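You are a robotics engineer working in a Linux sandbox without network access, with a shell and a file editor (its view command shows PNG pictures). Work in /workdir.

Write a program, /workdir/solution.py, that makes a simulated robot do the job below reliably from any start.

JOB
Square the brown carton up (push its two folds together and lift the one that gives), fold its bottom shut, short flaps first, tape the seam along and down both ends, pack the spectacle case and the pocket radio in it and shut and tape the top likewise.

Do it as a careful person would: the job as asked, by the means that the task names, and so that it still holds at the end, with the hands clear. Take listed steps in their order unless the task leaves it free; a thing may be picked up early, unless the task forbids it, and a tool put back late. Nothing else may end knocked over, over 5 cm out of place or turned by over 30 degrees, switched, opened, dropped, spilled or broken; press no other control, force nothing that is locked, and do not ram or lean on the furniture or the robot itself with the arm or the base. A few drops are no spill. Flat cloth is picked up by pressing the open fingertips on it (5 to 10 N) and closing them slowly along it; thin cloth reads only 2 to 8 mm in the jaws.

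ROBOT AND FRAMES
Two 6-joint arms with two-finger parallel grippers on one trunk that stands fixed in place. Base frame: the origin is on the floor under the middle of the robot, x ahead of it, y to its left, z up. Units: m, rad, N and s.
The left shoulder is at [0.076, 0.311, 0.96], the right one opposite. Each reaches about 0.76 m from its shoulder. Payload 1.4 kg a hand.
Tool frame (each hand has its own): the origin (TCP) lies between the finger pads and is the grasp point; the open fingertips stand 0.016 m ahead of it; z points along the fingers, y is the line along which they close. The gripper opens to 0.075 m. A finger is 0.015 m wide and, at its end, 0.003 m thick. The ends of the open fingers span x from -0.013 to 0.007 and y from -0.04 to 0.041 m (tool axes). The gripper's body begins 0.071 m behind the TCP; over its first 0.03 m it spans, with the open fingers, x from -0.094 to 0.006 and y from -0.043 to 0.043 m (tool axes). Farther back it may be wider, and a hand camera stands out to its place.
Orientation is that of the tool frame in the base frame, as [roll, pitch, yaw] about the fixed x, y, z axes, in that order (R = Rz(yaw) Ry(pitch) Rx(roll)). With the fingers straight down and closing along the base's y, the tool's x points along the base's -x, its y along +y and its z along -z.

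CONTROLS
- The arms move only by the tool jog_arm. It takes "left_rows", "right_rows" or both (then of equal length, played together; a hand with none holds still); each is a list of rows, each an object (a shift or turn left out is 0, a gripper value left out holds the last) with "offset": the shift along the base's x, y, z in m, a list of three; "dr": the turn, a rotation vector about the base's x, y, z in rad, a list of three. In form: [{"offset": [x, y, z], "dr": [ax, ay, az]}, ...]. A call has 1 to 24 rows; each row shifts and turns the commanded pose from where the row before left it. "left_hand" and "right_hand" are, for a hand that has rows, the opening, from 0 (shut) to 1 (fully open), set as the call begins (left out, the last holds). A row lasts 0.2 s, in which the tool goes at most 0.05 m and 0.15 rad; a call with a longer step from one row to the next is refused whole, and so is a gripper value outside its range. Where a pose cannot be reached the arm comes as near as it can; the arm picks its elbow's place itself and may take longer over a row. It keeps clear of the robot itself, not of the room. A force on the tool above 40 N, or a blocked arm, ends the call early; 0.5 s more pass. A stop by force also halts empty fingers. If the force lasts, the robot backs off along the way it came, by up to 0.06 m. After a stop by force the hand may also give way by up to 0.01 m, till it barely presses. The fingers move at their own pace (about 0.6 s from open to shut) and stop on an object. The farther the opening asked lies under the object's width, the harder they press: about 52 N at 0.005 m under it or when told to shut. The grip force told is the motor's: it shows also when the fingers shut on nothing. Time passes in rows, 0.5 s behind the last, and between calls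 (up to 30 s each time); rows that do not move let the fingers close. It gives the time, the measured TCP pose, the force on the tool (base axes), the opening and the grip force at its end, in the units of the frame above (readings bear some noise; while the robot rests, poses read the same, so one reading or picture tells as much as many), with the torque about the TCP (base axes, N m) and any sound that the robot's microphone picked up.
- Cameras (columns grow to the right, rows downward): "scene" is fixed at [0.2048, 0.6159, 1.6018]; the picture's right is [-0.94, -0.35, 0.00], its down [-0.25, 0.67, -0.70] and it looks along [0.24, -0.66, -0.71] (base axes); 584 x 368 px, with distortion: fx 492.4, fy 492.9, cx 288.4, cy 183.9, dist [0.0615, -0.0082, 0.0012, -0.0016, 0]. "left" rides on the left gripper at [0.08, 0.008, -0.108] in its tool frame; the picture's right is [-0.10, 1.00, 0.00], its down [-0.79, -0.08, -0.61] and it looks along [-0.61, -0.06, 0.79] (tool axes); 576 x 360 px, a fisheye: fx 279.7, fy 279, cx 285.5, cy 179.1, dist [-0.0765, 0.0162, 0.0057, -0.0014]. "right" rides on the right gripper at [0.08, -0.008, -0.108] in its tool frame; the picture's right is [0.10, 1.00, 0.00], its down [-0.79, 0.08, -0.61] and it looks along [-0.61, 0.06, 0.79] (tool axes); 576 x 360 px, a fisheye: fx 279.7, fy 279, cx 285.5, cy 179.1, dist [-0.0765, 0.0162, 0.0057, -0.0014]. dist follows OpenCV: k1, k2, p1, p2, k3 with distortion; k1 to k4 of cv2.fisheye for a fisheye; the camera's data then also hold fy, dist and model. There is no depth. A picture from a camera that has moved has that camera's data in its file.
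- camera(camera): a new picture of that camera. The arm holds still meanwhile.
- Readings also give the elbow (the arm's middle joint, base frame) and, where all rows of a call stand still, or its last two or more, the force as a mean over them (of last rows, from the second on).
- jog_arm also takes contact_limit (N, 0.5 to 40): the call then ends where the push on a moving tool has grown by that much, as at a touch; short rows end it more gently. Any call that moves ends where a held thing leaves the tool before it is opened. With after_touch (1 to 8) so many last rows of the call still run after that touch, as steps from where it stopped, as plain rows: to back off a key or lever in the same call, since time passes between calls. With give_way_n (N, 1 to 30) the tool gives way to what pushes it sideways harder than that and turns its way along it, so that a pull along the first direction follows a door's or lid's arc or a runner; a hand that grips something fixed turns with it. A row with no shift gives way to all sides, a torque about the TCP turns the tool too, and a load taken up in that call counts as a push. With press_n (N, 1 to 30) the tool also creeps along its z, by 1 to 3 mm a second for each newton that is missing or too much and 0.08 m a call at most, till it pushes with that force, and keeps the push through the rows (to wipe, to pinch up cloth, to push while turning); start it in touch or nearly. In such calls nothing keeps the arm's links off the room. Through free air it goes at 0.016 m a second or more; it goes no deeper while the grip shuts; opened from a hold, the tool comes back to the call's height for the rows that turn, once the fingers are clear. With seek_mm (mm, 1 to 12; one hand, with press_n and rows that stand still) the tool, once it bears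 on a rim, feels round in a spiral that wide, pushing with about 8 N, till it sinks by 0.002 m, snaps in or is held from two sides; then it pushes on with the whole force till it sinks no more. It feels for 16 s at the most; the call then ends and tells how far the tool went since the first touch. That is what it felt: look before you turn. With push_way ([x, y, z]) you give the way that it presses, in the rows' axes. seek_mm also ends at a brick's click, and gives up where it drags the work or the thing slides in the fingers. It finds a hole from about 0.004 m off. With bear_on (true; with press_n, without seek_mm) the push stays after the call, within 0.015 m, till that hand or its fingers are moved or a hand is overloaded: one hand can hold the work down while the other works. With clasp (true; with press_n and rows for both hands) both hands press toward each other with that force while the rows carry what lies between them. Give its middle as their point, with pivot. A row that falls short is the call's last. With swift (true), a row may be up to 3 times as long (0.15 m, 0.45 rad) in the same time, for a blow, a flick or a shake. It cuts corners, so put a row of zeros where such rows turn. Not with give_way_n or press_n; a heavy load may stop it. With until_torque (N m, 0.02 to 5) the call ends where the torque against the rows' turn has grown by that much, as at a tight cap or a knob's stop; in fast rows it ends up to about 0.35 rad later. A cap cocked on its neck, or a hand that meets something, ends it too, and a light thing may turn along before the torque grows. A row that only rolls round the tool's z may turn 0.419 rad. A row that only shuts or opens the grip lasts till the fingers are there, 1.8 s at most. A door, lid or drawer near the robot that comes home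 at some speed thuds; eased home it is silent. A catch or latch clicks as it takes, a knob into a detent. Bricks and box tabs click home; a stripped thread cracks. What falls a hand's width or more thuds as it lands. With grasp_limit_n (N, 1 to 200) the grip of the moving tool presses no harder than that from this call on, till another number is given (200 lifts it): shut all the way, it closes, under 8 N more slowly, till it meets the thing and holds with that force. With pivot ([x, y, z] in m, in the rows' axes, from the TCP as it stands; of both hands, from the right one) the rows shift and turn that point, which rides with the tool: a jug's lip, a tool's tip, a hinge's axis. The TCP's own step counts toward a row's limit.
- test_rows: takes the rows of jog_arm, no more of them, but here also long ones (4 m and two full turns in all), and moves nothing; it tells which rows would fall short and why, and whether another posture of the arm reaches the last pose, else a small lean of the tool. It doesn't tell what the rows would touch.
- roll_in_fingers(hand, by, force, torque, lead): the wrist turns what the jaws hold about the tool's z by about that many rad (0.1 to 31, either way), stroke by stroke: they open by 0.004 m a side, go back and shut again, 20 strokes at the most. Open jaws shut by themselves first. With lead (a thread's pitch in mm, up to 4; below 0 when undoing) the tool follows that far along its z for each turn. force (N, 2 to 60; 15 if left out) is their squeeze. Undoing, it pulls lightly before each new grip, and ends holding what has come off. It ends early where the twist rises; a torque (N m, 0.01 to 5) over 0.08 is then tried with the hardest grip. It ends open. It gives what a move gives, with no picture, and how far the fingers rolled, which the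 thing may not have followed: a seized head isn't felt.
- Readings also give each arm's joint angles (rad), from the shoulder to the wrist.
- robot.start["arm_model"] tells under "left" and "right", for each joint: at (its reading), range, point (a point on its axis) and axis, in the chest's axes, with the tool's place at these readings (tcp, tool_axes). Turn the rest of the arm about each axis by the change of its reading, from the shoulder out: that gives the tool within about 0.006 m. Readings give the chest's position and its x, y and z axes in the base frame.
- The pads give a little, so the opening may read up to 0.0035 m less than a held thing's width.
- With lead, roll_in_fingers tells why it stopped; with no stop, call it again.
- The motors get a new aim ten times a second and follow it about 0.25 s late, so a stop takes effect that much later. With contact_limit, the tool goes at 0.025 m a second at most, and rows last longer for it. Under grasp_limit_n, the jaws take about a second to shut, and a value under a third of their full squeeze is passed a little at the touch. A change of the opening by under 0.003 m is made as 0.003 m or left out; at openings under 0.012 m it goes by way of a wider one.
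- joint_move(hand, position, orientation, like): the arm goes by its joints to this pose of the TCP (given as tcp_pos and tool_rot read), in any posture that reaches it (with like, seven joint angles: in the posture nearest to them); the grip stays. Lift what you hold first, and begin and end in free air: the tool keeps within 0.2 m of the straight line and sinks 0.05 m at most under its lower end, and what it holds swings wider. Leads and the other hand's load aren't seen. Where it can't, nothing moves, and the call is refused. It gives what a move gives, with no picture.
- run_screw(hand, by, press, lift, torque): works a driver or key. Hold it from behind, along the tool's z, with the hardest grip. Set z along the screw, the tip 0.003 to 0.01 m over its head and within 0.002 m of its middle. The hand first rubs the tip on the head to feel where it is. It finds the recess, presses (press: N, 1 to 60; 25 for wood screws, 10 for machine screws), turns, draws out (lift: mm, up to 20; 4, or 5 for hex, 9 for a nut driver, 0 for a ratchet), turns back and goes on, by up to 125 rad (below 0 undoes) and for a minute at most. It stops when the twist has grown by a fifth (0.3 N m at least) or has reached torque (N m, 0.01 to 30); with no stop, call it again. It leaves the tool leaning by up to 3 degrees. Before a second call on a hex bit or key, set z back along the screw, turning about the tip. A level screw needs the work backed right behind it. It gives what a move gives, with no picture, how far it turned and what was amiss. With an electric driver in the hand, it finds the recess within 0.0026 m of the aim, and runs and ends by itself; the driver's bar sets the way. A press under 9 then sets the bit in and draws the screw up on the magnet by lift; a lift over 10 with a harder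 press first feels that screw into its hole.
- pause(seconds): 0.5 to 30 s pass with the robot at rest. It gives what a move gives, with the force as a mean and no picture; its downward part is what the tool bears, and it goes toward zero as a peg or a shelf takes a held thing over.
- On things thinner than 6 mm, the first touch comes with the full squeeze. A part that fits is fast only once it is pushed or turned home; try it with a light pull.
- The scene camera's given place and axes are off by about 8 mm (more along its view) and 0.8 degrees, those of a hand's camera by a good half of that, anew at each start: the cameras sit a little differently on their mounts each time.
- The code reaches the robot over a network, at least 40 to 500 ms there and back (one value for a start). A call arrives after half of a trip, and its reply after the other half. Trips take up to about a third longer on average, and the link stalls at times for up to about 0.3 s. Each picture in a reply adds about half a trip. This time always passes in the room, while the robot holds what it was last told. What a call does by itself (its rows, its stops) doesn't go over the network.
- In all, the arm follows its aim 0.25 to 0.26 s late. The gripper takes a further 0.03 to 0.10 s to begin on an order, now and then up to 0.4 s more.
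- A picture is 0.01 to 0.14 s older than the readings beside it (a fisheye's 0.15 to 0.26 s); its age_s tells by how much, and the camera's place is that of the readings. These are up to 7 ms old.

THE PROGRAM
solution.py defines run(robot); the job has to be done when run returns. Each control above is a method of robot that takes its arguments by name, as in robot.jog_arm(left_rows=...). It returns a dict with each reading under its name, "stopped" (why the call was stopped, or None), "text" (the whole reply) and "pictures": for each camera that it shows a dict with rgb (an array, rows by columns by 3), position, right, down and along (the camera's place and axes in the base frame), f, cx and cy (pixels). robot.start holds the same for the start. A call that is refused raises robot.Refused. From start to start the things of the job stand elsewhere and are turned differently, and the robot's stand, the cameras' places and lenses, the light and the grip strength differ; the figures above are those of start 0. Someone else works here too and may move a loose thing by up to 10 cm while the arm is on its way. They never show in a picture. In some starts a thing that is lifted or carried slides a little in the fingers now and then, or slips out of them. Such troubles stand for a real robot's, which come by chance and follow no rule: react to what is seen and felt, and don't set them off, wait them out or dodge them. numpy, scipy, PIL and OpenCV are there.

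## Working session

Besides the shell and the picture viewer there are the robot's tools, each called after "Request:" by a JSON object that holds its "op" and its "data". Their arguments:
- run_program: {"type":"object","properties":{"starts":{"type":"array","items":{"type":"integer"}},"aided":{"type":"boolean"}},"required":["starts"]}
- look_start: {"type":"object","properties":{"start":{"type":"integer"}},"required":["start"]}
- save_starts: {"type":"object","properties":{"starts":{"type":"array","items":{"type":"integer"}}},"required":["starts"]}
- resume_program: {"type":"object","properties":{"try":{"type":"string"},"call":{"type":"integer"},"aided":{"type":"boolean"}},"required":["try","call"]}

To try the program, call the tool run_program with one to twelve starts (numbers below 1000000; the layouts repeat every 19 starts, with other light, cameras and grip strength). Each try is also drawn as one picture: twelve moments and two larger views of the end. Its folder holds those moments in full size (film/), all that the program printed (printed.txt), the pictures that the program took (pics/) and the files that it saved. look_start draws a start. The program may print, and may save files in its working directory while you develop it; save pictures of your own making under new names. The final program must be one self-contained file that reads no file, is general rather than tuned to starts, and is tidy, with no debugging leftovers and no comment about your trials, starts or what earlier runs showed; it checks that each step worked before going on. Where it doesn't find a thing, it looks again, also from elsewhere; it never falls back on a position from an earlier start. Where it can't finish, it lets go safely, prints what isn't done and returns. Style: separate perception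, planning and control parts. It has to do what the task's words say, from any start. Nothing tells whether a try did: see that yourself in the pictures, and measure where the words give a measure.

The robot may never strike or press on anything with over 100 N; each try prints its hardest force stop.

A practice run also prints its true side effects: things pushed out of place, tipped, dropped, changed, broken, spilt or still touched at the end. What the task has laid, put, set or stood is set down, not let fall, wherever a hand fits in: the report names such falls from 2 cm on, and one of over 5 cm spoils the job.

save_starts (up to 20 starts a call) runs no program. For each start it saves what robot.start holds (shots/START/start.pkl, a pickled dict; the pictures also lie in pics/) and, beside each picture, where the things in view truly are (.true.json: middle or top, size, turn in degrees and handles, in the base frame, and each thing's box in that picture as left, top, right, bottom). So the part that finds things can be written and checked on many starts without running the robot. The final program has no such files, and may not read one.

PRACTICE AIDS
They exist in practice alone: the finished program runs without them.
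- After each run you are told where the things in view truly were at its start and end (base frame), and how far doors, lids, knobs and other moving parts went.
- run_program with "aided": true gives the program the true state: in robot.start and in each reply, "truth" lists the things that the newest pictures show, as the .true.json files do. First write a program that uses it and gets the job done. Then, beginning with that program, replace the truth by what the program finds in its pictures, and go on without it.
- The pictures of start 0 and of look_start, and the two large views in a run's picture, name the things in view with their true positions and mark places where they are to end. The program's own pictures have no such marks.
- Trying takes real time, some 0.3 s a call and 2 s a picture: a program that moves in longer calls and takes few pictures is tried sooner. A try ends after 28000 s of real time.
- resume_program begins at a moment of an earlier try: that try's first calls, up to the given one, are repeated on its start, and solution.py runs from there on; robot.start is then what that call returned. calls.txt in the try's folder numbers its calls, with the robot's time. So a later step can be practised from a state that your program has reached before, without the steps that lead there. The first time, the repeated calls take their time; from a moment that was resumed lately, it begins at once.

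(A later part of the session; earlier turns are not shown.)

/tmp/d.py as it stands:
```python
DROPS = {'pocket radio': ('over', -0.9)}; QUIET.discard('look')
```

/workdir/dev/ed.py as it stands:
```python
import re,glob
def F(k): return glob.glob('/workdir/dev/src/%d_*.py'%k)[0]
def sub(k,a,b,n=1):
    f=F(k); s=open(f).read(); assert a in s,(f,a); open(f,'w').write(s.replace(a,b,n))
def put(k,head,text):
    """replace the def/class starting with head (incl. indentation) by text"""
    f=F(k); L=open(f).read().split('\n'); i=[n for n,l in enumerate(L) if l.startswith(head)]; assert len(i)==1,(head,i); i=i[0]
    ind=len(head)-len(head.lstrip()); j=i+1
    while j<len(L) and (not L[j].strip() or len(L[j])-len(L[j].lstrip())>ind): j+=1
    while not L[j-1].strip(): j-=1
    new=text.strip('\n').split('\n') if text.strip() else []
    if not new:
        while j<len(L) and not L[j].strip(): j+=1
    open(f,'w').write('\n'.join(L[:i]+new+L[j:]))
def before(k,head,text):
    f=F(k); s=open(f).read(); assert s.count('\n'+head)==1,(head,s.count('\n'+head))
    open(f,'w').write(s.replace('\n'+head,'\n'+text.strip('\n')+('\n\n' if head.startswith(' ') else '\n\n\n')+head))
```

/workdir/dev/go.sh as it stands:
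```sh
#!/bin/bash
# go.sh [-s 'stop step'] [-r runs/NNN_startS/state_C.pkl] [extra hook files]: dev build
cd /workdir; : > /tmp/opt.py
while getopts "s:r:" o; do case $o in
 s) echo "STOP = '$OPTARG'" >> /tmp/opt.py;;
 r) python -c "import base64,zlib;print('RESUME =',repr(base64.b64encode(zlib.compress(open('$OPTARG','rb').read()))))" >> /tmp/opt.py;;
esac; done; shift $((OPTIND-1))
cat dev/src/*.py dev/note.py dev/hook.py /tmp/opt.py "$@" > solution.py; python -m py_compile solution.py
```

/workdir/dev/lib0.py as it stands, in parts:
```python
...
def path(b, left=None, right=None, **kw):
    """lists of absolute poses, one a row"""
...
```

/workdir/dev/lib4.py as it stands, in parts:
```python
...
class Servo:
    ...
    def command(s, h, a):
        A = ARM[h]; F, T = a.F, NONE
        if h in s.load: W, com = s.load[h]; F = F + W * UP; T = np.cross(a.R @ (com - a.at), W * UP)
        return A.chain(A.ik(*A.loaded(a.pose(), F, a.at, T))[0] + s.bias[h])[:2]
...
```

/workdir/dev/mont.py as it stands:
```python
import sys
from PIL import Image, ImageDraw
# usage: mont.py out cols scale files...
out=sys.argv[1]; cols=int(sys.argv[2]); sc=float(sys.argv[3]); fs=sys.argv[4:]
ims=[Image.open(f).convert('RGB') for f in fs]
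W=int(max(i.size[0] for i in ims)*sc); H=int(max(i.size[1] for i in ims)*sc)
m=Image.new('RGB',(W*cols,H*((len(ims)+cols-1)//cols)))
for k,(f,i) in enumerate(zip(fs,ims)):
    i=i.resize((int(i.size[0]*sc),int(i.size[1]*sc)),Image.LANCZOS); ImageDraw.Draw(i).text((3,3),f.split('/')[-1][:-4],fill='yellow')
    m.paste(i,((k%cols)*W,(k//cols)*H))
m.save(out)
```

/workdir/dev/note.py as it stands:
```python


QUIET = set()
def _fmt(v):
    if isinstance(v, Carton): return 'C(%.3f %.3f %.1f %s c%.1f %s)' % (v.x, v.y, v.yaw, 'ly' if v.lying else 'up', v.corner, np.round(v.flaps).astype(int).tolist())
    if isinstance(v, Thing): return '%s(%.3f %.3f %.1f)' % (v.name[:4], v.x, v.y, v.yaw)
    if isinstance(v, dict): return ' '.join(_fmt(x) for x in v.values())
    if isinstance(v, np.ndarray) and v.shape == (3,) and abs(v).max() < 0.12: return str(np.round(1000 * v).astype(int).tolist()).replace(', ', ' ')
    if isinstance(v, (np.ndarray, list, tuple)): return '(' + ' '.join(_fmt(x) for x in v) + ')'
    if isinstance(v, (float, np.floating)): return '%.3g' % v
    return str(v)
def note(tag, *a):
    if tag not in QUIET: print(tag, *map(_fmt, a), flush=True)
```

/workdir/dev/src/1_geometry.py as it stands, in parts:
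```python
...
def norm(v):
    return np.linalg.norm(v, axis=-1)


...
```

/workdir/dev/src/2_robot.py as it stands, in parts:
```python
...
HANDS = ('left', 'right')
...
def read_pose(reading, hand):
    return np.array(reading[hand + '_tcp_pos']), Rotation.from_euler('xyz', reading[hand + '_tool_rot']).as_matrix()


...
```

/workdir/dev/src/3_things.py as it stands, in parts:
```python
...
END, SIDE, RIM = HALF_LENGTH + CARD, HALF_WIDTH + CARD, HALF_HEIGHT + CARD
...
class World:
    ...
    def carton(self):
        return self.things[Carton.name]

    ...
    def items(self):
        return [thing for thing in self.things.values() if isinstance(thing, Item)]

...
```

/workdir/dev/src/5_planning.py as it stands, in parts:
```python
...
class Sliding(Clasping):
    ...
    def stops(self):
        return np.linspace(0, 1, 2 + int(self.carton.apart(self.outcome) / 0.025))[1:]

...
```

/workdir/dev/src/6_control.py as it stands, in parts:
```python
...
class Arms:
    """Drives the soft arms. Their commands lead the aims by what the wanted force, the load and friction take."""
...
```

View /tmp/ends.png

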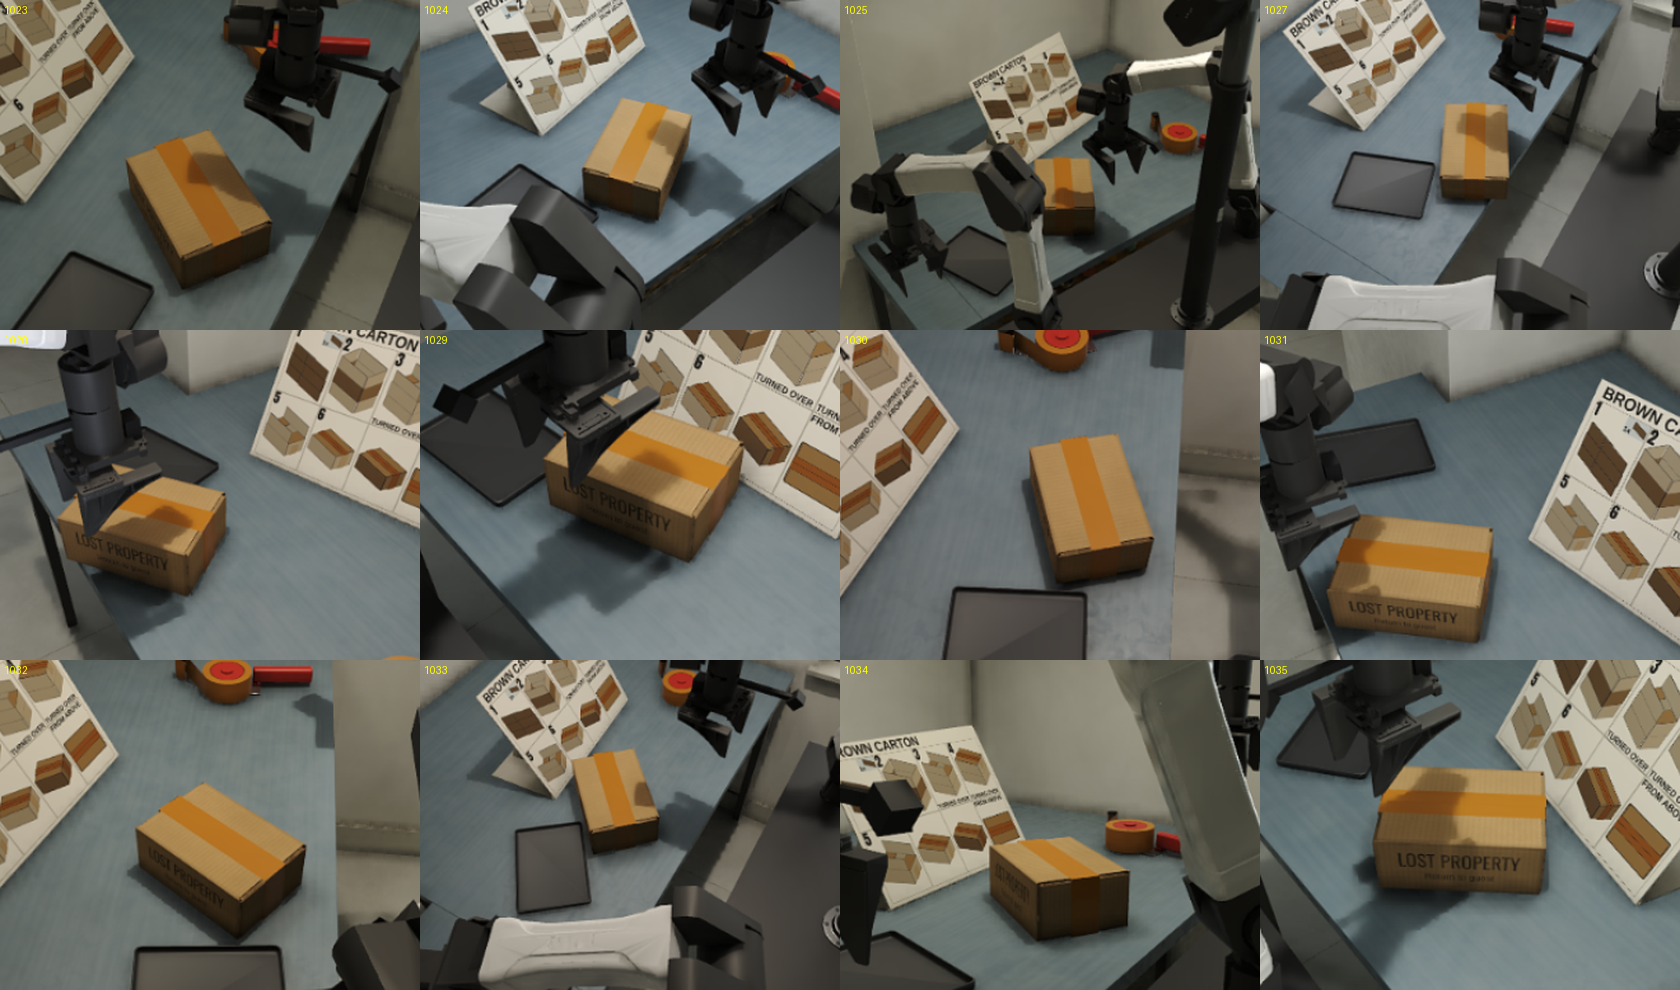

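View /workdir/runs/127_start1034/film.png

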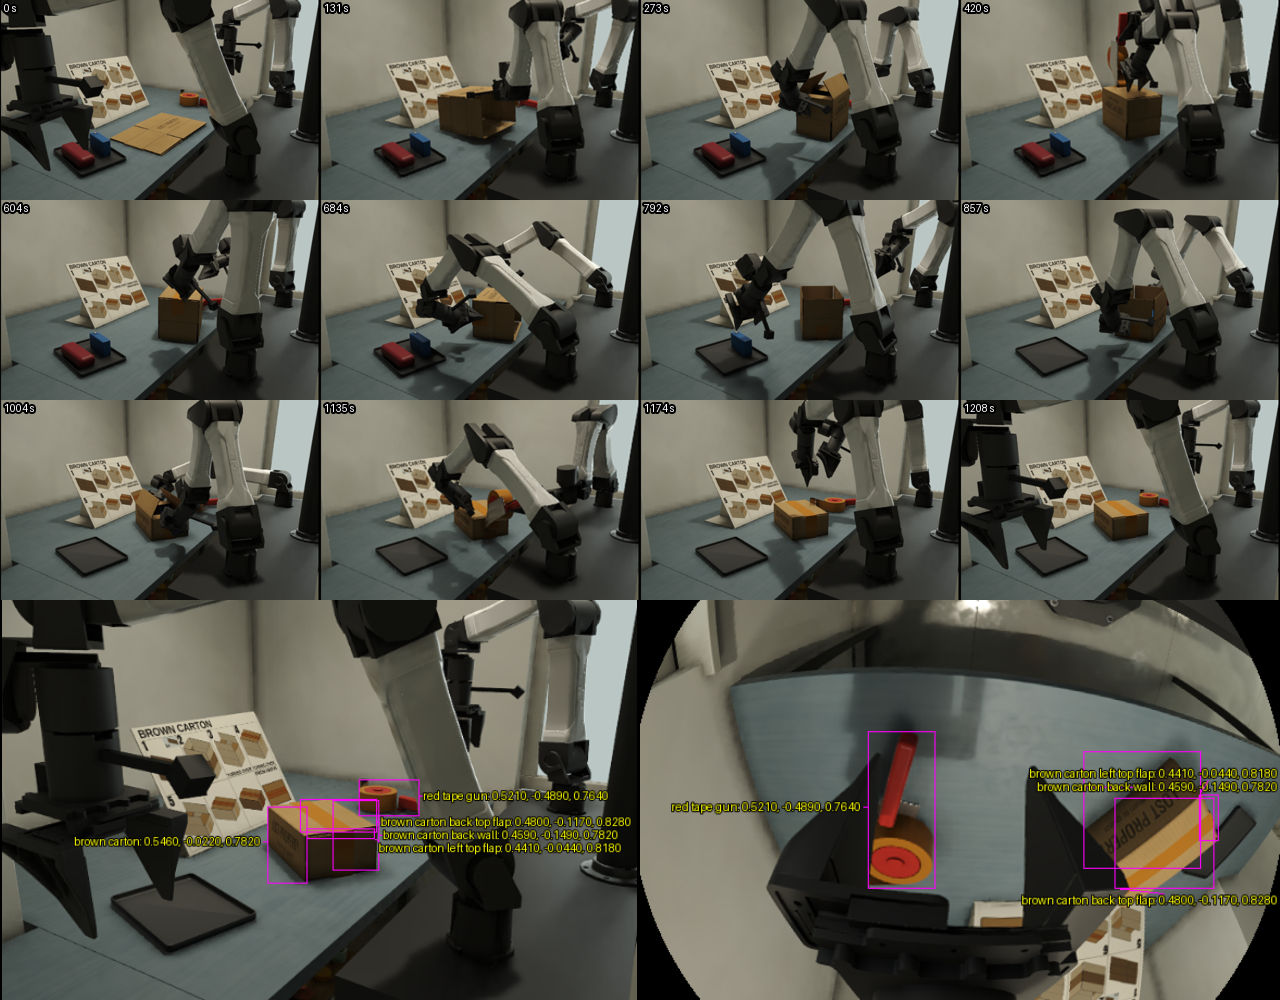

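```bash
cd /workdir; sed -n '/    def clasp/,/    def fold/p' dev/src/7_skills.py; sed -n '/^class Clasping/,/^class Creasing/p' dev/src/5_planning.py; sed -n '/^def tipping_place/,/^def clear_place/p' dev/src/5_planning.py; sed -n '/^class Aim/,/^def poses_of/p' dev/src/5_planning.py; echo "MOST = 6" > /tmp/d.py; dev/go.sh -s 'standing it on' /tmp/d.py
```

```text
    def clasp(self, clasping_for):
        """Takes the carton between two fingertips and makes the move that a function gives for it."""
        def plan(carton):
            clasping = clasping_for(carton)
            axes = clasping.attitudes(self.world.surroundings())[0]
            aims = {hand: Aim(clasping.spot(hand, 0, clasping.apart + 0.035), axes[hand](0)) for hand in HANDS}
            return aims, (clasping, axes)

        def aims_at(share, off=0.0):
            along, push = clasping.along(share), 0.0 if off else clasping.force
            return {hand: Aim(clasping.spot(hand, share, half + off), axes[hand](share), -side * push * along,
                              tip_toward(axes[hand](share), -side * along)).bearable(hand, 0.088)
                    for hand, side in SIDES.items()}

        planned, axes = self.approach(Carton.name, plan, 0.0)
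        clasping, half, reached = replace(planned, carton=self.world.carton), planned.apart, 0
        self.world.put(clasping.outcome, clasping.carton)
        self.arms.reach(aims_at(0, 0.02), within=0.01)
        self.arms.reach(aims_at(0, 0.007), within=0.004)
        for share in [0, 0, *clasping.stops, 1]:
            errors = self.arms.sweep(aims_at, thirds(reached, share))
            along, reached = clasping.along(share), share
            wider = (errors['right'] - errors['left']) @ along / 2
            half += wider
            note('clasp', share, half, errors['left'], errors['right'])
            if abs(half - clasping.apart) > 0.012:
                raise Trouble('the carton is not between the fingertips')
            for hand, side in SIDES.items():
                self.arms.learn(hand, side * wider * along)
        self.arms.sweep(lambda off: aims_at(1, off), [1e-4, 0.015, 0.035])

    # -------------------------------------------------------------------------------------------------------- folding
    def fold(self, *choices):
class Clasping:
    """A move of the carton between two fingertips on opposite walls, each `apart` from its middle.

    For a share of the move, `way` gives the point between the tips, their yaw and the carton's boxes. The tips press
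    with `force`, turn by the rotation vector `spin` and are trimmed at the `stops`. `outcome` is the carton afterwards.
    """
    carton: Carton

    def along(self, share):
        return heading(self.way(share)[1])

    def spot(self, hand, share, half):
        return self.way(share)[0] + SIDES[hand] * half * self.along(share)

    def attitudes(self, boxes):
        """Each hand's axes as a function of the share, and how easy they are."""
        shares, offs = (0, 0, 0.25, 0.5, 0.75, 1, 1), (0.035, 0.005, 0.005, 0.005, 0.005, 0.005, 0.035)
        scenes, along = [self.way(share)[2] + boxes for share in shares], np.array([*map(self.along, shares)])
        axes, eases = {}, {}
        for hand, side in SIDES.items():
            points = [self.spot(hand, share, self.apart + off) for share, off in zip(shares, offs)]
            axes[hand], eases[hand] = attitude(hand, points, shares, scenes, ways=-side * along, spin=self.spin)
        return axes, min(eases.values())


@dataclass(frozen=True)
class Sliding(Clasping):
    """The carton slides to its `outcome`. An open one is taken low, where the push neither topples nor shears it."""
    outcome: Carton
    by_long_walls: bool = False

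    @property
    def apart(self):
        return SIDE if self.by_long_walls else END

    @property
    def force(self):
        return 7.0 if self.carton.shut else 5.0

    @property
    def spin(self):
        return np.radians(self.outcome.yaw - self.carton.yaw) * UP

    @property
    def stops(self):
        return np.linspace(0, 1, 2 + int(self.carton.apart(self.outcome) / 0.025))[1:]

    def way(self, share):
        there = self.carton.toward(self.outcome, share)
        below = 0.0 if there.shut else 0.052 if there.lying else 0.015
        return there.centre - below * UP, there.yaw - 90 * self.by_long_walls, there.hull()


def sliding_for(carton, target, boxes):
    """Toward a place by the end walls, unless the long walls face the hands and are the easier to take."""
    by_ends = Sliding(carton, carton.toward(target, 1))
    if carton.yaw < -36:
        return by_ends
    by_long_walls = Sliding(carton, carton.at(target.place, max(target.yaw, -45)), True)
    return max(by_ends, by_long_walls, key=lambda sliding: min(sliding.attitudes(boxes)[1], 0.6))


class Tipping(Clasping):
    """The standing carton turns away from the robot till it lies on a long wall.

    The hands turn with it, and keep its lower edge just off the table even if it trails them.
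    """
    apart, force, stops = END, 12.0, (0.02, 0.04, 0.06, *np.linspace(0, 1, 9)[1:])

    @property
    def spin(self):
        return -np.pi / 2 * self.carton.along

    @property
    def outcome(self):
        return Carton(*(self.carton.place + 0.04 * self.carton.across)[:2], self.carton.yaw, shut=True)

    def way(self, share):
        carton, tilt = self.carton, 90 * share
        axes = carton.axes @ about(0, -np.radians(tilt))
        rise = max(SIDE * sin(t) + carton.depth * cos(t) for t in (tilt, tilt * share ** 0.6))
        rise += np.interp(share, [0, 0.06, 0.6, 1], [0, 0.018, 0.01, 0])
        middle = carton.toward(self.outcome, share).place + (TABLE + rise) * UP
        return middle - 0.025 * axes[:, 1], carton.yaw, [Box(middle, axes, np.array([END, SIDE, carton.depth]))]


class Creasing:
def tipping_place(carton, world):
    """Where the standing carton is best tipped away from the robot."""
    def rate(there):
        edge = there.x - carton.depth * there.across[0] - END * abs(there.along[0]) - world.front
        placing = min(footing(there, world), footing(Tipping(there).outcome, world), edge / 0.02 + 2.5, 1)
        return placing - 2 * np.hypot(there.x - 0.43, there.y + 0.12) - 0.015 * abs(there.yaw + 78)

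    return best_place(carton, rate, [0.45, -0.15, -78], [0.03, 0.04, 6])


def clear_place(carton, world):
class Aim:
    """The tool's point `at` (in its own frame) is to be at `point`, pushing with `force`."""
    point: np.ndarray
    axes: np.ndarray
    force: np.ndarray = field(default_factory=ZERO.copy)
    at: np.ndarray = field(default_factory=TIP.copy)

    def pose(self):
        return self.point - self.axes @ self.at, self.axes

    def moved(self, shift, force=ZERO):
        return Aim(self.point + shift, self.axes, force, self.at)

    def bearable(self, hand, most):
        """The aim with no more force than a command that leads by `most` gives; a longer lead counts as a block."""
        arm = ARMS[hand]
        q = arm.solve(*self.pose())[0]
        lead = norm(arm.pose(q + arm.lead(q, self.at, self.force))[0] - arm.pose(q)[0])
        return self.moved(ZERO, self.force * most / max(lead, most))


def poses_of(aims):
```

Request:
{"op": "run_program", "data": {"starts": [1034], "aided": true}}

```text
start 1034: the program ran to its end; ended at 608 s after 402 calls; force stops 0; side effects: none; picture: runs/128_start1034/film.png
truly, at the start (base frame, m): brown carton middle [0.479, 0.015, 0.737], turned -93.0 degrees; spectacle case middle [0.58, 0.296, 0.757], turned -105.0 degrees; brown carton inside top [0.44, 0.017, 0.813], turned -93.0 degrees; pocket radio middle [0.556, 0.218, 0.77], turned -19.0 degrees; red tape gun middle [0.519, -0.489, 0.764], turned -15.0 degrees; brown carton right bottom flap middle [0.391, -0.166, 0.739], turned to -0.0 degrees (shut 90.0, open 0.0); brown carton back bottom flap middle [0.389, -0.131, 0.746], turned to 0.0 degrees (shut 90.0, open 0.0); brown carton right wall middle [0.471,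 -0.17, 0.739], turned to 2.0 degrees (shut 90.0, open 0.0); brown carton back wall middle [0.473, -0.135, 0.746], turned to 178.0 degrees (shut 90.0, open 0.0); brown carton back top flap middle [0.556, -0.138, 0.746], turned to 0.0 degrees (shut 90.0, open 0.0)
truly, at the end (base frame, m): brown carton middle [0.457, -0.111, 0.89], turned -75.0 degrees; spectacle case middle [0.58, 0.296, 0.757], turned -105.0 degrees; pocket radio middle [0.556, 0.218, 0.77], turned -19.0 degrees; brown carton right wall middle [0.487, -0.223, 0.813], turned to 87.4 degrees (shut 90.0, open 0.0); brown carton left wall middle [0.428, -0.007, 0.813], turned to 87.4 degrees (shut 90.0, open 0.0); brown carton right top flap middle [0.41, -0.244, 0.814], turned to -0.0 degrees (shut 90.0, open 0.0); brown carton left bottom flap middle [0.475, -0.033, 0.815], turned to 95.5 degrees (shut 90.0, open 0.0); brown carton left top flap middle [0.351, -0.028, 0.813], turned to -0.0 degrees (shut 90.0, open 0.0); brown carton front bottom flap middle [0.501, -0.099, 0.852], turned to 90.4 degrees (shut 90.0, open 0.0); red tape gun middle [0.47, -0.435, 0.764], turned 48.0 degrees; brown carton back bottom flap middle [0.503, -0.106, 0.775], turned to 90.1 degrees (shut 90.0, open 0.0); brown carton back wall middle [0.459, -0.118, 0.737], turned to 92.6 degrees (shut 90.0, open 0.0); brown carton front top flap middle [0.376, -0.134, 0.89], turned to 0.1 degrees (shut 90.0, open 0.0); brown carton back top flap middle [0.378, -0.14, 0.737], turned to 0.8 degrees (shut 90.0, open 0.0); lost property tray middle [0.568, 0.258, 0.742], turned -107.0 degrees; carton leaflet middle [0.827, -0.14, 0.868], turned -90.0 degrees
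truly, parts that move: brown carton right bottom flap turns from 90 (shut) to 0 (open) degrees: -0 at the start, -0 to 155.9 on the way, 93.9 at the end; brown carton back bottom flap turns from 90 (shut) to 0 (open) degrees: 0 at the start, -8.1 to 90.2 on the way, 90.1 at the end; brown carton right wall turns from 90 (shut) to 0 (open) degrees: 2 at the start, 2 to 135 on the way, 87.4 at the end; brown carton back wall turns from 90 (shut) to 0 (open) degrees: 178 at the start, 45 to 178 on the way, 92.6 at the end; brown carton back top flap turns from 90 (shut) to 0 (open) degrees: 0 at the start, -0.9 to 0.8 on the way, 0.8 at the end; brown carton left bottom flap turns from 90 (shut) to 0 (open) degrees: 0 at the start, 0 to 160.2 on the way, 95.5 at the end; brown carton front bottom flap turns from 90 (shut) to 0 (open) degrees: 0 at the start, -2.5 to 90.5 on the way, 90.4 at the end; brown carton left wall turns from 90 (shut) to 0 (open) degrees: 2 at the start, 2 to 135 on the way, 87.4 at the end
#0 finding the    #6 survey True cart ERR -1 4 z0.741 y0.6 t0 c=2 tape ERR 3 3 z0.764 y0.9 t0  pock ERR -2 6 z0.770 y-0.7 t0  spec ERR -3 8 z0.757 y0.3 t0  tray ERR -2 6 z0.742 y2.3 t0 
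#6 making room #6 squaring the #68 standing it  #92 folding the  #205 laying the t #236 taping the b load 0.654 [-16 -1 5] (-0.316 -1.69 0.223)
taped TTTTTTTTTTT
#314 turning the    #365 STOP stopped in row 3 (left hand): the arm was blocked; the commanded pose is now the measured one []
#365 TROUBLE ['turn_over', 'clasp', 'follow_', 'jog', 'move']
Trouble: stopped in row 3 (left hand): the arm was blocked; the commanded pose is now the measured one.
#402 standing it  end #402 t=608 cpu=67
```

```bash
cd /workdir; sed -n '/turning the carton/,$p' runs/128_start1034/detail.txt | cut -c1-170; cat dev/src/2_robot.py | sed -n '/def lead/,/^$/p'; grep -n "STIFF\|stiff" dev/src/2_robot.py
```

```text
STEP turning the carton over
#314 t=493 turning the carton over
place tipping_place 0.998 (0.429 -0.12 -78) 0.14
attitude left 2.1 (-2.58 5.73 -44) 1
attitude right -0.0906 (-2.82 -0.604 -45.1) 3.33
attitude left 2.32 (0 0 -18.3) 1.8
attitude right 2.32 (0 0 -18.3) 1.38
attitude left 2.32 (0 0 -18.3) 1.8
attitude right 2.32 (0 0 -18.3) 1.38
  #320 look ok 0.77/4.3 0.77/4.3 C(0.473 -0.106 -27.1 up c88.2 [90, 90, 84, 90]) ERR 3 2 z0.856 y0.4 t90 c=87 b:97/94/90/90 t:0/-/1/0
clasp 0 0.0775 [-1 -2 2] [2 -1 3]
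clasp 0 0.0775 [3 1 2] [2 1 2]
clasp 0.333 0.0771 [4 3 1] [4 4 0]
clasp 0.667 0.077 [1 1 1] [0 2 0]
clasp 1 0.0765 [0 0 1] [1 0 -1]
clasp 1 0.0766 [0 0 1] [0 0 -1]
  #333 look ok 0.81/4.2,0.82/4.2 C(0.429 -0.119 -45.7 up c87.8 [90, 90, 87, 87]) ERR 3 1 z0.856 y0.4 t90 c=87 b:97/-/90/90 t:0/-/1/-0
attitude left 2.32 (0 0 -32.3) 1.1
attitude right 2.07 (-1.9 13.1 -32.9) 1.58
  #339 look ok 0.79/4.1 C(0.427 -0.121 -45.8 up c87.1 [90, 90, 90, 87]) ERR 2 -0 z0.856 y0.2 t90 c=87 b:97/-/90/90 t:0/-0/1/-0
clasp 0 0.113 [1 0 3] [1 1 1]
clasp 0 0.113 [1 -1 2] [2 1 1]
clasp 0.333 0.113 [-7 -4 -1] [2 0 1]
clasp 0.667 0.114 [-3 1 -2] [1 0 0]
clasp 1 0.115 [2 3 -2] [-1 2 0]
clasp 1 0.115 [2 2 -2] [-2 2 0]
  #352 look ok 0.90/4.2,0.26/4.5 C(0.428 -0.118 -78.9 up c86.3 [90, 90, 89, 87]) ERR 3 1 z0.856 y0.6 t90 c=87 b:97/94/90/90 t:0/-0/1/0
attitude left 2.29 (-19.1 86.4 1.05) 1.18
attitude right 2.04 (-7.61 65.8 -8.06) 1.88
  #358 look ok 0.88/4.1 C(0.426 -0.119 -78.6 up c86.7 [90, 90, 87, 82]) ERR 1 -0 z0.856 y0.8 t90 c=87 b:-/94/90/90 t:0/-0/1/0
clasp 0 0.111 [-1 -2 6] [-1 2 2]
clasp 0 0.111 [4 -2 6] [2 -2 0]
clasp 0.02 0.111 [3 1 -3] [-2 0 -2]
  #364 lead left 0.078 ['persist', 'turn_over', 'clasp', 'sweep'] [-0.   -0.   -0.01  0.04 -0.01 -0.01]
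clasp 0.04 0.111 [-6 4 -12] [-3 4 1]
  #365 STOP stopped in row 3 (left hand): the arm was blocked; the commanded pose is now the measured one []
  #365 lead left 0.091 ['persist', 'turn_over', 'clasp', 'sweep'] [ 0.   -0.01 -0.01  0.03 -0.02 -0.01]
#365 TROUBLE ['turn_over', 'clasp', 'follow_', 'jog', 'move']
  #375 look ok 0.72/4.4,0.88/4.4 C(0.417 -0.117 -76.8 up c84.7 [90, 88, 90, 90]) ERR -1 4 z0.856 y0.3 t90 c=87 b:96/94/90/90 t:-0/-0/0/1
place tipping_place 0.998 (0.429 -0.12 -78) 0.956
attitude left 2.31 (-20.2 87.6 0.541) 1.07
attitude right 1.98 (-8.53 61.7 -10.1) 1.85
  #381 look ok 0.92/4.0 C(0.417 -0.119 -76.1 up c86.7 [90, 87, 90, 87]) ERR -1 2 z0.856 y1.0 t90 c=87 b:96/94/90/90 t:-0/-0/0/1
clasp 0 0.111 [2 -4 9] [-1 0 1]
clasp 0 0.111 [6 -3 9] [3 -3 0]
clasp 0.02 0.11 [5 -1 0] [0 -2 -4]
clasp 0.04 0.111 [0 6 -9] [-3 5 -2]
  #388 lead left 0.079 ['persist', 'turn_over', 'clasp', 'sweep'] [-0.    0.   -0.    0.04 -0.02 -0.  ]
clasp 0.06 0.111 [-14 2 -17] [-2 5 5]
  #389 lead left 0.073 ['persist', 'turn_over', 'clasp', 'sweep'] [ 0.   -0.01 -0.01  0.01 -0.   -0.01]
clasp 0.125 0.111 [3 2 1] [-2 0 -2]
clasp 0.25 0.111 [2 -1 6] [-1 -2 0]
clasp 0.375 0.111 [0 1 -1] [0 1 2]
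clasp 0.5 0.111 [0 0 1] [0 -1 1]
clasp 0.625 0.111 [1 0 2] [0 0 0]
clasp 0.75 0.112 [0 0 1] [1 -1 -1]
clasp 0.875 0.112 [1 0 0] [0 0 2]
clasp 1 0.112 [1 0 2] [3 -1 8]
clasp 1 0.112 [1 -1 2] [3 0 8]
  #402 look ok 0.76/4.1,0.62/4.1 0.76/4.1,0.62/4.1 C(0.457 -0.113 -74.0 ly c90.0 [0, 0, 0, 0]) ERR -1 2 z0.813 y0.7 t180 c=87 b:96/-/90/90 t:-0/-0/0/1
STEP standing it on its bottom
#402 t=608 standing it on its bottom
    def lead(self, q, at, force):
        """How far the joints' aims must lie ahead of q for the tool's point `at` to push with a force."""
        tcp, axes, points, ways = self.chain(q)
        return np.cross(ways, (tcp + axes @ at)[..., None, :] - points) @ force / self.STIFFNESS

17:    STIFFNESS = np.array([80.0, 80.0, 80.0, 10.0, 10.0, 10.0])
61:        return np.cross(ways, (tcp + axes @ at)[..., None, :] - points) @ force / self.STIFFNESS
```

```bash
cd /workdir; python - <<'E'
import glob,re,collections
ok=collections.defaultdict(list); bad=[]
for f in sorted(glob.glob('runs/*/detail.txt')):
    if int(f[5:8])<90: continue
    L=open(f).read().split('\n'); stops={int(m.group(1)):m.group(2) for l in L for m in [re.match(r'\s+#(\d+) STOP (.*)',l)] if m}
    for l in L:
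        m=re.match(r"\s+#(\d+) lead (\w+) ([\d.]+) (\[.*?\])",l)
        if not m: continue
        c=int(m.group(1)); who=eval(m.group(4)); key=[w for w in who if w in('turn_over','move_carton','fold','prise','erect','roll','upend','crease','press_shut','tape')]
        if c in stops: bad.append((f[5:18],c,m.group(2),m.group(3),who,stops[c][:55]))
        else: ok[key[0] if key else 'other'].append(float(m.group(3)))
import numpy as np
for k,v in ok.items(): print(k,len(v),np.percentile(v,[50,90,99,100]).round(3))
for b in bad: print(*b)
E
grep -l "blocked" runs/1[0-2]*/printed.txt | tr '\n' ' '
```

```text
turn_over 49 [0.076 0.082 0.101 0.103]
prise 53 [0.084 0.099 0.101 0.101]
tape 18 [0.072 0.074 0.076 0.076]
other 2 [0.077 0.079 0.079 0.079]
106_start65/d 375 left 0.092 ['persist', 'turn_over', 'clasp', 'sweep'] stopped in row 3 (left hand): the arm was blocked; the 
111_start1007 293 right 0.082 ['tape', 'roll', 'track', 'sweep'] stopped in row 5 (right hand): the arm was blocked; the
115_start1007 291 right 0.082 ['tape', 'roll', 'track', 'sweep'] stopped in row 5 (right hand): the arm was blocked; the
115_start1007 295 right 0.076 ['run', 'run', 'persist', 'recover'] stopped in row 1 (right hand): the arm was blocked; the
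115_start1007 623 right 0.086 ['tape', 'sight_gun', 'go', 'travel'] stopped in row 14 (right hand): the arm was blocked; th
120_start1007 640 left 0.097 ['stick_', 'send', 'follow_', 'follow'] stopped in row 3 (right hand): the force on the tool pa
120_start1007 640 right 0.142 ['persist', 'seal', 'tape', 'stick_'] stopped in row 3 (right hand): the force on the tool pa
120_start1007 668 right 0.103 ['persist', 'seal', 'tape', 'stick_'] stopped in row 3 (right hand): the force on the tool pa
120_start1007 695 right 0.113 ['persist', 'seal', 'tape', 'stick_'] stopped (right hand): the force on the tool passed its 
128_start1034 365 left 0.091 ['persist', 'turn_over', 'clasp', 'sweep'] stopped in row 3 (left hand): the arm was blocked; the 
runs/104_start57/printed.txt runs/105_start57/printed.txt runs/106_start65/printed.txt runs/110_start1007/printed.txt runs/111_start1007/printed.txt runs/113_start1007/printed.txt runs/114_start1007/printed.txt runs/115_start1007/printed.txt runs/120_start1007/printed.txt runs/121_start1007/printed.txt runs/127_start1034/printed.txt runs/128_start1034/printed.txt 
```

```bash
cd /workdir/dev; cat > /tmp/e.py <<'E'
from ed import *
sub(5, """    @property
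    def force(self):
        return 7.0 if self.carton.shut else 5.0
""", """    def force(self, share):
        return 7.0 if self.carton.shut else 5.0
""")
sub(5, """    The hands turn with it, and keep its lower edge just off the table even if it trails them.
    \"\"\"
    apart, force, stops = END, 12.0, (0.02, 0.04, 0.06, *np.linspace(0, 1, 9)[1:])

""", """    The hands lift it with a light squeeze and turn it with a firm one. They keep its lower edge just off the table
    even if it trails them.
    \"\"\"
    apart, stops = END, (0.02, 0.04, 0.06, *np.linspace(0, 1, 9)[1:])

    def force(self, share):
        return np.interp(share, [0.06, 0.125], [8.0, 12.0])

""")
sub(7, "0.0 if off else clasping.force\n", "0.0 if off else clasping.force(share)\n")
E
PYTHONPATH=. python /tmp/e.py; cd ..; grep -n "\.force" dev/src/*.py | cut -c1-150
cat > /tmp/d.py <<'E'
MOST = 6; QUIET -= {'clasp'}
_sweep = Arms.sweep
def sweep_(self, *a, **k):
    r = _sweep(self, *a, **k)
    if sys._getframe(2).f_code.co_name == 'turn_over': print('L', *['%.3f' % norm(self.command[h][0] - read_pose(self.reading, h)[0]) for h in HANDS], end=' ')
    return r
Arms.sweep = sweep_
E
dev/go.sh -s 'standing it on' -r runs/128_start1034/state_314.pkl /tmp/d.py
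```

```text
dev/src/5_planning.py:22:        lead = norm(arm.pose(q + arm.lead(q, self.at, self.force))[0] - arm.pose(q)[0])
dev/src/5_planning.py:23:        return self.moved(ZERO, self.force * most / max(lead, most))
dev/src/6_control.py:113:        ahead = self.bias[hand] - offsets + arm.lead(q, aim.at, aim.bearable(hand, self.MOST_LEAD).force)
dev/src/6_control.py:179:            return {'right': aim.moved(self.felt, aim.force)}
dev/src/7_skills.py:247:            along, push = clasping.along(share), 0.0 if off else clasping.force(share)
dev/src/7_skills.py:281:            return Aim(point, turn, strokes[hand].force(carton, bend) * (off == 0), tip_toward(turn, -normal))
```

Request:
{"op": "resume_program", "data": {"try": "128_start1034", "call": 314, "aided": true}}

```text
start 1034: the program ran to its end; ended at 584 s after 65 calls; force stops 0; side effects: none; picture: runs/129_start1034/film.png
truly, at the start (base frame, m): brown carton middle [0.479, 0.015, 0.737], turned -93.0 degrees; spectacle case middle [0.58, 0.296, 0.757], turned -105.0 degrees; brown carton inside top [0.44, 0.017, 0.813], turned -93.0 degrees; pocket radio middle [0.556, 0.218, 0.77], turned -19.0 degrees; red tape gun middle [0.519, -0.489, 0.764], turned -15.0 degrees; brown carton right bottom flap middle [0.391, -0.166, 0.739], turned to -0.0 degrees (shut 90.0, open 0.0); brown carton back bottom flap middle [0.389, -0.131, 0.746], turned to 0.0 degrees (shut 90.0, open 0.0); brown carton right wall middle [0.471, -0.17, 0.739], turned to 2.0 degrees (shut 90.0, open 0.0); brown carton back wall middle [0.473, -0.135, 0.746], turned to 178.0 degrees (shut 90.0, open 0.0); brown carton back top flap middle [0.556, -0.138, 0.746], turned to 0.0 degrees (shut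 90.0, open 0.0)
truly, at the end (base frame, m): brown carton middle [0.467, -0.113, 0.89], turned -78.0 degrees; spectacle case middle [0.58, 0.296, 0.757], turned -105.0 degrees; pocket radio middle [0.556, 0.218, 0.77], turned -19.0 degrees; brown carton right wall middle [0.491, -0.226, 0.813], turned to 87.4 degrees (shut 90.0, open 0.0); brown carton left wall middle [0.445, -0.007, 0.813], turned to 87.4 degrees (shut 90.0, open 0.0); brown carton right top flap middle [0.413, -0.242, 0.814], turned to -0.0 degrees (shut 90.0, open 0.0); brown carton left bottom flap middle [0.491, -0.036, 0.815], turned to 95.2 degrees (shut 90.0, open 0.0); brown carton left top flap middle [0.367, -0.023, 0.813], turned to 0.0 degrees (shut 90.0, open 0.0); brown carton front bottom flap middle [0.512, -0.104, 0.852], turned to 90.4 degrees (shut 90.0, open 0.0); red tape gun middle [0.47, -0.435, 0.764], turned 48.0 degrees; brown carton back bottom flap middle [0.513, -0.11, 0.775], turned to 90.1 degrees (shut 90.0, open 0.0); brown carton front top flap middle [0.385, -0.13, 0.89], turned to 0.2 degrees (shut 90.0, open 0.0); brown carton back wall middle [0.469, -0.12, 0.737], turned to 92.6 degrees (shut 90.0, open 0.0); brown carton back top flap middle [0.387, -0.137, 0.737], turned to 0.5 degrees (shut 90.0, open 0.0); lost property tray middle [0.568, 0.258, 0.742], turned -107.0 degrees; carton leaflet middle [0.827, -0.14, 0.868], turned -90.0 degrees
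truly, parts that move: brown carton right bottom flap turns from 90 (shut) to 0 (open) degrees: -0 at the start, -0 to 155.9 on the way, 94.3 at the end; brown carton back bottom flap turns from 90 (shut) to 0 (open) degrees: 0 at the start, -8.1 to 90.2 on the way, 90.1 at the end; brown carton right wall turns from 90 (shut) to 0 (open) degrees: 2 at the start, 2 to 135 on the way, 87.4 at the end; brown carton back wall turns from 90 (shut) to 0 (open) degrees: 178 at the start, 45 to 178 on the way, 92.6 at the end; brown carton back top flap turns from 90 (shut) to 0 (open) degrees: 0 at the start, -0.9 to 0.8 on the way, 0.5 at the end; brown carton left bottom flap turns from 90 (shut) to 0 (open) degrees: 0 at the start, 0 to 160.2 on the way, 95.2 at the end; brown carton front bottom flap turns from 90 (shut) to 0 (open) degrees: 0 at the start, -2.5 to 90.5 on the way, 90.4 at the end; brown carton left wall turns from 90 (shut) to 0 (open) degrees: 2 at the start, 2 to 135 on the way, 87.4 at the end
#314 turning the  clasp 0 0.0776 [-3 -1 0] [0 -1 2]
clasp 0 0.0775 [2 0 0] [2 1 1]
clasp 0.333 0.0772 [3 3 0] [3 3 1]
clasp 0.667 0.0769 [1 0 -1] [1 1 0]
clasp 1 0.0765 [0 0 0] [1 0 0]
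clasp 1 0.0765 [0 0 0] [1 -1 0]
clasp 0 0.113 [3 -1 4] [3 1 2]
clasp 0 0.113 [2 -1 3] [3 0 2]
clasp 0.333 0.113 [-8 -3 -2] [2 2 2]
clasp 0.667 0.114 [-4 1 -3] [0 1 1]
clasp 1 0.115 [1 3 -3] [0 1 1]
clasp 1 0.114 [1 2 -2] [-1 2 0]
L 0.043 0.039 clasp 0 0.112 [1 -3 6] [1 0 1]
L 0.040 0.043 clasp 0 0.112 [3 -3 6] [3 -2 0]
L 0.044 0.041 clasp 0.02 0.112 [1 0 -3] [-2 -1 -1]
L 0.052 0.037 clasp 0.04 0.112 [-8 3 -12] [-3 4 0]
L 0.058 0.034 clasp 0.06 0.112 [-5 3 -10] [-2 4 2]
L 0.081 0.050 clasp 0.125 0.111 [-3 2 -3] [-3 3 4]
L 0.062 0.056 clasp 0.25 0.111 [9 -2 16] [-1 -4 -5]
L 0.065 0.054 clasp 0.375 0.111 [-5 2 -4] [1 2 6]
L 0.055 0.056 clasp 0.5 0.112 [0 -1 2] [1 -2 0]
L 0.047 0.056 clasp 0.625 0.112 [2 0 3] [-1 0 0]
L 0.042 0.058 clasp 0.75 0.112 [1 0 0] [1 -1 0]
L 0.037 0.058 clasp 0.875 0.112 [1 0 1] [0 0 1]
L 0.035 0.056 clasp 1 0.112 [2 1 2] [0 0 7]
L 0.035 0.055 clasp 1 0.112 [1 0 1] [0 0 7]
L 0.005 0.003 #379 standing it  end #379 t=584 cpu=20
```

```bash
cd /workdir/runs/127_start1023; awk '($1>=300 && $1<=335)||($1>=708 && $1<=732)' calls.txt | awk '{printf "%s %s %s; ", $1,$2,substr($4,1,3)}'; echo; python - <<'E'
import glob,os
calls=[int(l.split()[0]) for l in open('calls.txt') if l.strip().endswith('camera')]
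files=sorted((f for f in glob.glob('pics/*.png') if not os.path.basename(f).startswith('000')), key=lambda f:int(os.path.basename(f).split('_')[0]))
of=dict(zip(calls,files)); sel=[]
for c in (326,724):
    b=[k for k in calls if k<c and 'scene' in of[k]][-1]; a=[k for k in calls if k>c and 'scene' in of[k]][0]; print(b,a); sel+=[of[b],of[a],of[a-1]]
os.system('python /workdir/dev/mont.py /tmp/a.png 3 1.0 '+' '.join(sel))
E
sed -n '/    def sight_gun/,$p' /workdir/dev/src/7_skills.py
```

```text
300 496.5 jog; 301 498.4 jog; 302 500.3 jog; 303 502.0 jog; 304 503.7 jog; 305 505.2 jog; 306 506.7 jog; 307 509.4 jog; 308 510.9 jog; 309 512.6 jog; 310 514.6 jog; 311 515.9 jog; 312 517.2 jog; 313 518.3 jog; 314 519.6 jog; 315 520.9 jog; 316 522.4 jog; 317 524.1 jog; 318 525.8 jog; 319 527.5 jog; 320 529.8 jog; 321 532.7 jog; 322 538.7 jog; 323 542.0 jog; 324 544.1 jog; 325 545.8 pau; 326 546.7 joi; 327 547.6 joi; 328 548.5 jog; 329 549.7 pau; 330 549.9 cam; 331 550.3 cam; 332 550.6 cam; 333 553.8 jog; 334 559.5 jog; 335 560.4 jog; 708 1186.6 cam; 709 1186.9 cam; 710 1187.3 cam; 711 1191.6 jog; 712 1192.8 pau; 713 1193.0 cam; 714 1193.3 cam; 715 1193.7 cam; 716 1195.5 jog; 717 1196.6 jog; 718 1198.5 jog; 719 1201.4 jog; 720 1203.5 jog; 721 1204.4 jog; 722 1206.8 jog; 723 1208.5 pau; 724 1209.4 joi; 725 1210.3 joi; 726 1211.3 jog; 727 1213.1 jog; 728 1214.3 pau; 729 1214.5 cam; 730 1214.8 cam; 731 1215.2 cam; 732 1217.2 pau; 
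278 332
715 731
    def sight_gun(self):
        """Holds the tape gun beyond the carton's right end and looks how it sits in the fingers."""
        carton = self.world.carton
        self.go({'right': Seam(carton, self.arms.load['right']).rolling(0.19, 0.05, 80)})
        for back, aside, up in ((0.08, 0.0, 0.2), (0.05, -0.08, 0.16), (0.12, 0.05, 0.25)):
            eye = carton.top - back * carton.along + aside * carton.across + up * UP
            target = carton.top + 0.17 * carton.along + 0.1 * UP
            self.go({'left': viewpoint('left', target, eye, self.world.obstacles(), self.arms.spheres('right'))}, OPEN)
            if self.eyes.locate_load('right', self.eyes.shoot(('left', 'scene'))):
                return
        raise Trouble('the tape gun is not to be seen in the fingers')

    def press_shut(self):
        """Presses both long flaps down with the left hand's open fingers, and keeps them there."""
        self.approach(Carton.name, lambda carton: ({'left': Seam(carton).pressing(0.075)}, None), 0.05)
        arms, carton, seam = self.arms, self.world.carton, Seam(self.world.carton)
        arms.reach({'left': seam.pressing(0.055)})
        for up, force in ((0.04, 1), (0.025, 5), (0.007, 8)):
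            arms.send({'left': [seam.pressing(up, -force * UP)] * 2}, 0.01)
        error = arms.send({'left': [seam.pressing(0.003, 1.5 * seam.along - 11 * UP).bearable('left', 0.095)]})['left']
        note('pressing', error @ seam.carton.axes)
        away = seam.pressing(0.03).moved(-0.04 * seam.along)
        self.holding['left'] = [seam.pressing(0, -4 * UP), seam.pressing(0.02), away]
        self.world.put(carton.folded(dict.fromkeys(range(4), 90)), carton)
        if abs(error[2]) > 0.012:
            raise Trouble('the long flaps do not shut')

    def stick_tape(self, roller):
        """Sticks the tape low on the right end wall and draws it up, so that it is heard to come off the roll."""
        along, wall, low = roller.seam.along, Seam.WALL, Seam.LOW
        roller.roll((0.18, 0.03, 80), (0.17, -0.02, 80), step=0.02)
        for push in (4.5, 5.5, 6.5):
            roller.roll_each([(place, low, 80) for place in (0.155, 0.145, 0.135)], step=0.02)
            sounds = roller.roll_each([(wall, low, 80, -force) for force in (2, 3.5, push)], feel=along, step=0.007)
            sounds += roller.roll_each([(wall, up, 80, -push, 1) for up in (-0.035, -0.022)], feel=along)
            if 'rip' in sounds.rpartition('snap')[2]:
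                return
            roller.roll((wall, -0.022, 80), (0.155, -0.022, 80))
        raise Trouble('the tape does not stick')

    def start_tape(self, roller):
        """Takes the roller over the carton's right edge, higher if it hangs on that."""
        wall, over, felt, bias, sounds = Seam.WALL, Seam.OVER, roller.felt, self.arms.bias['right'], ''
        stations = [(wall, -0.015, 80, -4.5, 1), (wall, -0.006, 80, -2, 1), (wall, 0.005, 80, -1, 1),
                    (0.119, over + 0.001, 80, -1, 1), (0.11, over, 80, -1, 0), (0.104, over, 80, -1, -2),
                    (0.1, over, 80, -1, -4)]
        for attempt in range(3):
            roller.felt, self.arms.bias['right'] = felt + 0.008 * attempt * UP, bias
            sounds += roller.roll(*stations[2 * bool(attempt):], feel=UP)
            if roller.error @ roller.seam.along < 0.008:
                return sounds + roller.roll_each([(place, over, 79, -1, -6) for place in (0.085, 0.07)], feel=UP)
        raise Trouble('the roller does not get over the first edge')

    def run_tape(self, roller):
        """Draws the tape along the seam; the left hand makes way and holds the carton down from the side."""
        seam, over = roller.seam, Seam.OVER
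        steadying = Seam(self.world.carton, seam.grasp).steadying(self.world.surroundings())
        self.let_go('left')
        self.go({'left': steadying.moved(seam.aside)}, 0.0)
        dips = ((0.06, 70), (0.045, 61), (0.03, 52), (0.005, 45), (-0.02, 40), (-0.045, 37), (-0.07, 35))
        sounds = roller.roll_each([(place, over, dip, -1, -7) for place, dip in dips], feel=UP)
        self.arms.reach({'left': steadying.moved(0.02 * UP)}, within=0.01)
        self.arms.sweep(lambda force: {'left': steadying.moved(ZERO, -force * UP).bearable('left', 0.095)}, (2, 10),
                        step=0.01)
        self.holding['left'] = [steadying, steadying.moved(0.02 * UP), steadying.moved(seam.aside + 0.02 * UP)]
        sounds += roller.roll((-0.088, over, 33, -1, -5), feel=UP)
        return sounds + roller.roll((-0.105, over, 31, -1, -5), (-0.11, over, 30, -1, -2), feel=UP, heed=0)

    def end_tape(self, roller):
        """Takes the roller over the carton's left edge, further if it hangs on that, and down the end wall."""
        along, sounds = roller.seam.along, ''
        for _ in range(3):
            sounds += roller.roll((-0.122, 0.011, 30, -1, -1), (-0.132, 0.003, 29, -1, -1), (-0.131, -0.014, 28, 0, -1),
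                                  feel=UP, heed=0)
            if roller.error[2] < 0.012:
                pushes = ((-0.016, 3), (-0.018, 4.5), (-0.025, 4.5), (-0.035, 4.5))
                return sounds + roller.roll_each([(-Seam.WALL, up, 28, push, -1) for up, push in pushes], feel=along)
            roller.felt = roller.felt - 0.008 * along
        raise Trouble('the roller does not get over the second edge')

    def cut_tape(self, roller):
        """Tilts the tape gun on the left end wall till its blade cuts the tape. Gives the stations off that wall."""
        wall, low = Seam.WALL, Seam.LOW
        tilting = [(low, 28, 4.5)] + [(low, dip, 3.5) for dip in (36, 44, 52, 58)]
        for up, dip, push in [*tilting, (low + 0.012, 60, 2), (-0.02, 62, 1)]:
            if 'snap' in roller.roll((-wall, up, dip, push, -1), feel=roller.seam.along):
                return [(-wall, up, dip), (-wall - 0.012, up, dip)]
        if 'snap' in roller.roll((-wall, up, dip), (-0.15, -0.04, 60), (-0.16, 0.02, 60)):
            return [(-0.16, 0.02, 60)]
        raise Trouble('the tape is not cut')

    def tape(self):
        """Draws tape from the gun in the right hand up the carton's right end, along its seam and down its left end."""
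        self.sight_gun()
        self.press_shut()
        roller = Roller(self.arms, Seam(self.world.carton, self.arms.load['right']))
        self.stick_tape(roller)
        sounds = self.start_tape(roller) + self.run_tape(roller) + self.end_tape(roller)
        off_the_wall = self.cut_tape(roller)
        self.tape_laid = 'snap' not in sounds
        roller.roll(*off_the_wall)
        self.let_go('left')
        roller.roll((-0.15, -0.02, 50), (-0.15, 0.05, 50))
        if not self.tape_laid:
            raise Trouble('the tape has parted on the way')

    def is_taped(self):
        """Looks whether the flaps stay shut and tape covers the whole seam."""
        for offset in ((-0.17, 0.2, 0.24), (-0.08, 0.14, 0.3)):
            for hand in HANDS:
                self.go({hand: self.lookout(hand, self.world.carton, offset)})
            self.world.put(self.world.carton.folded({NEAR: 90, FAR: 90}))
            views = self.eyes.shoot()
            if self.eyes.locate(Carton.name, views):
                seen, taped = taped_spots([self.eyes.calibration.correct(view) for view in views], self.world.carton)
                note('taped', ''.join('T' if t else 'x' if s else '.' for s, t in zip(seen, taped)))
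                if min(self.world.carton.flaps[NEAR:]) > 66 and taped.sum() >= max(seen.sum() - 1, 8):
                    return True
        return False
```

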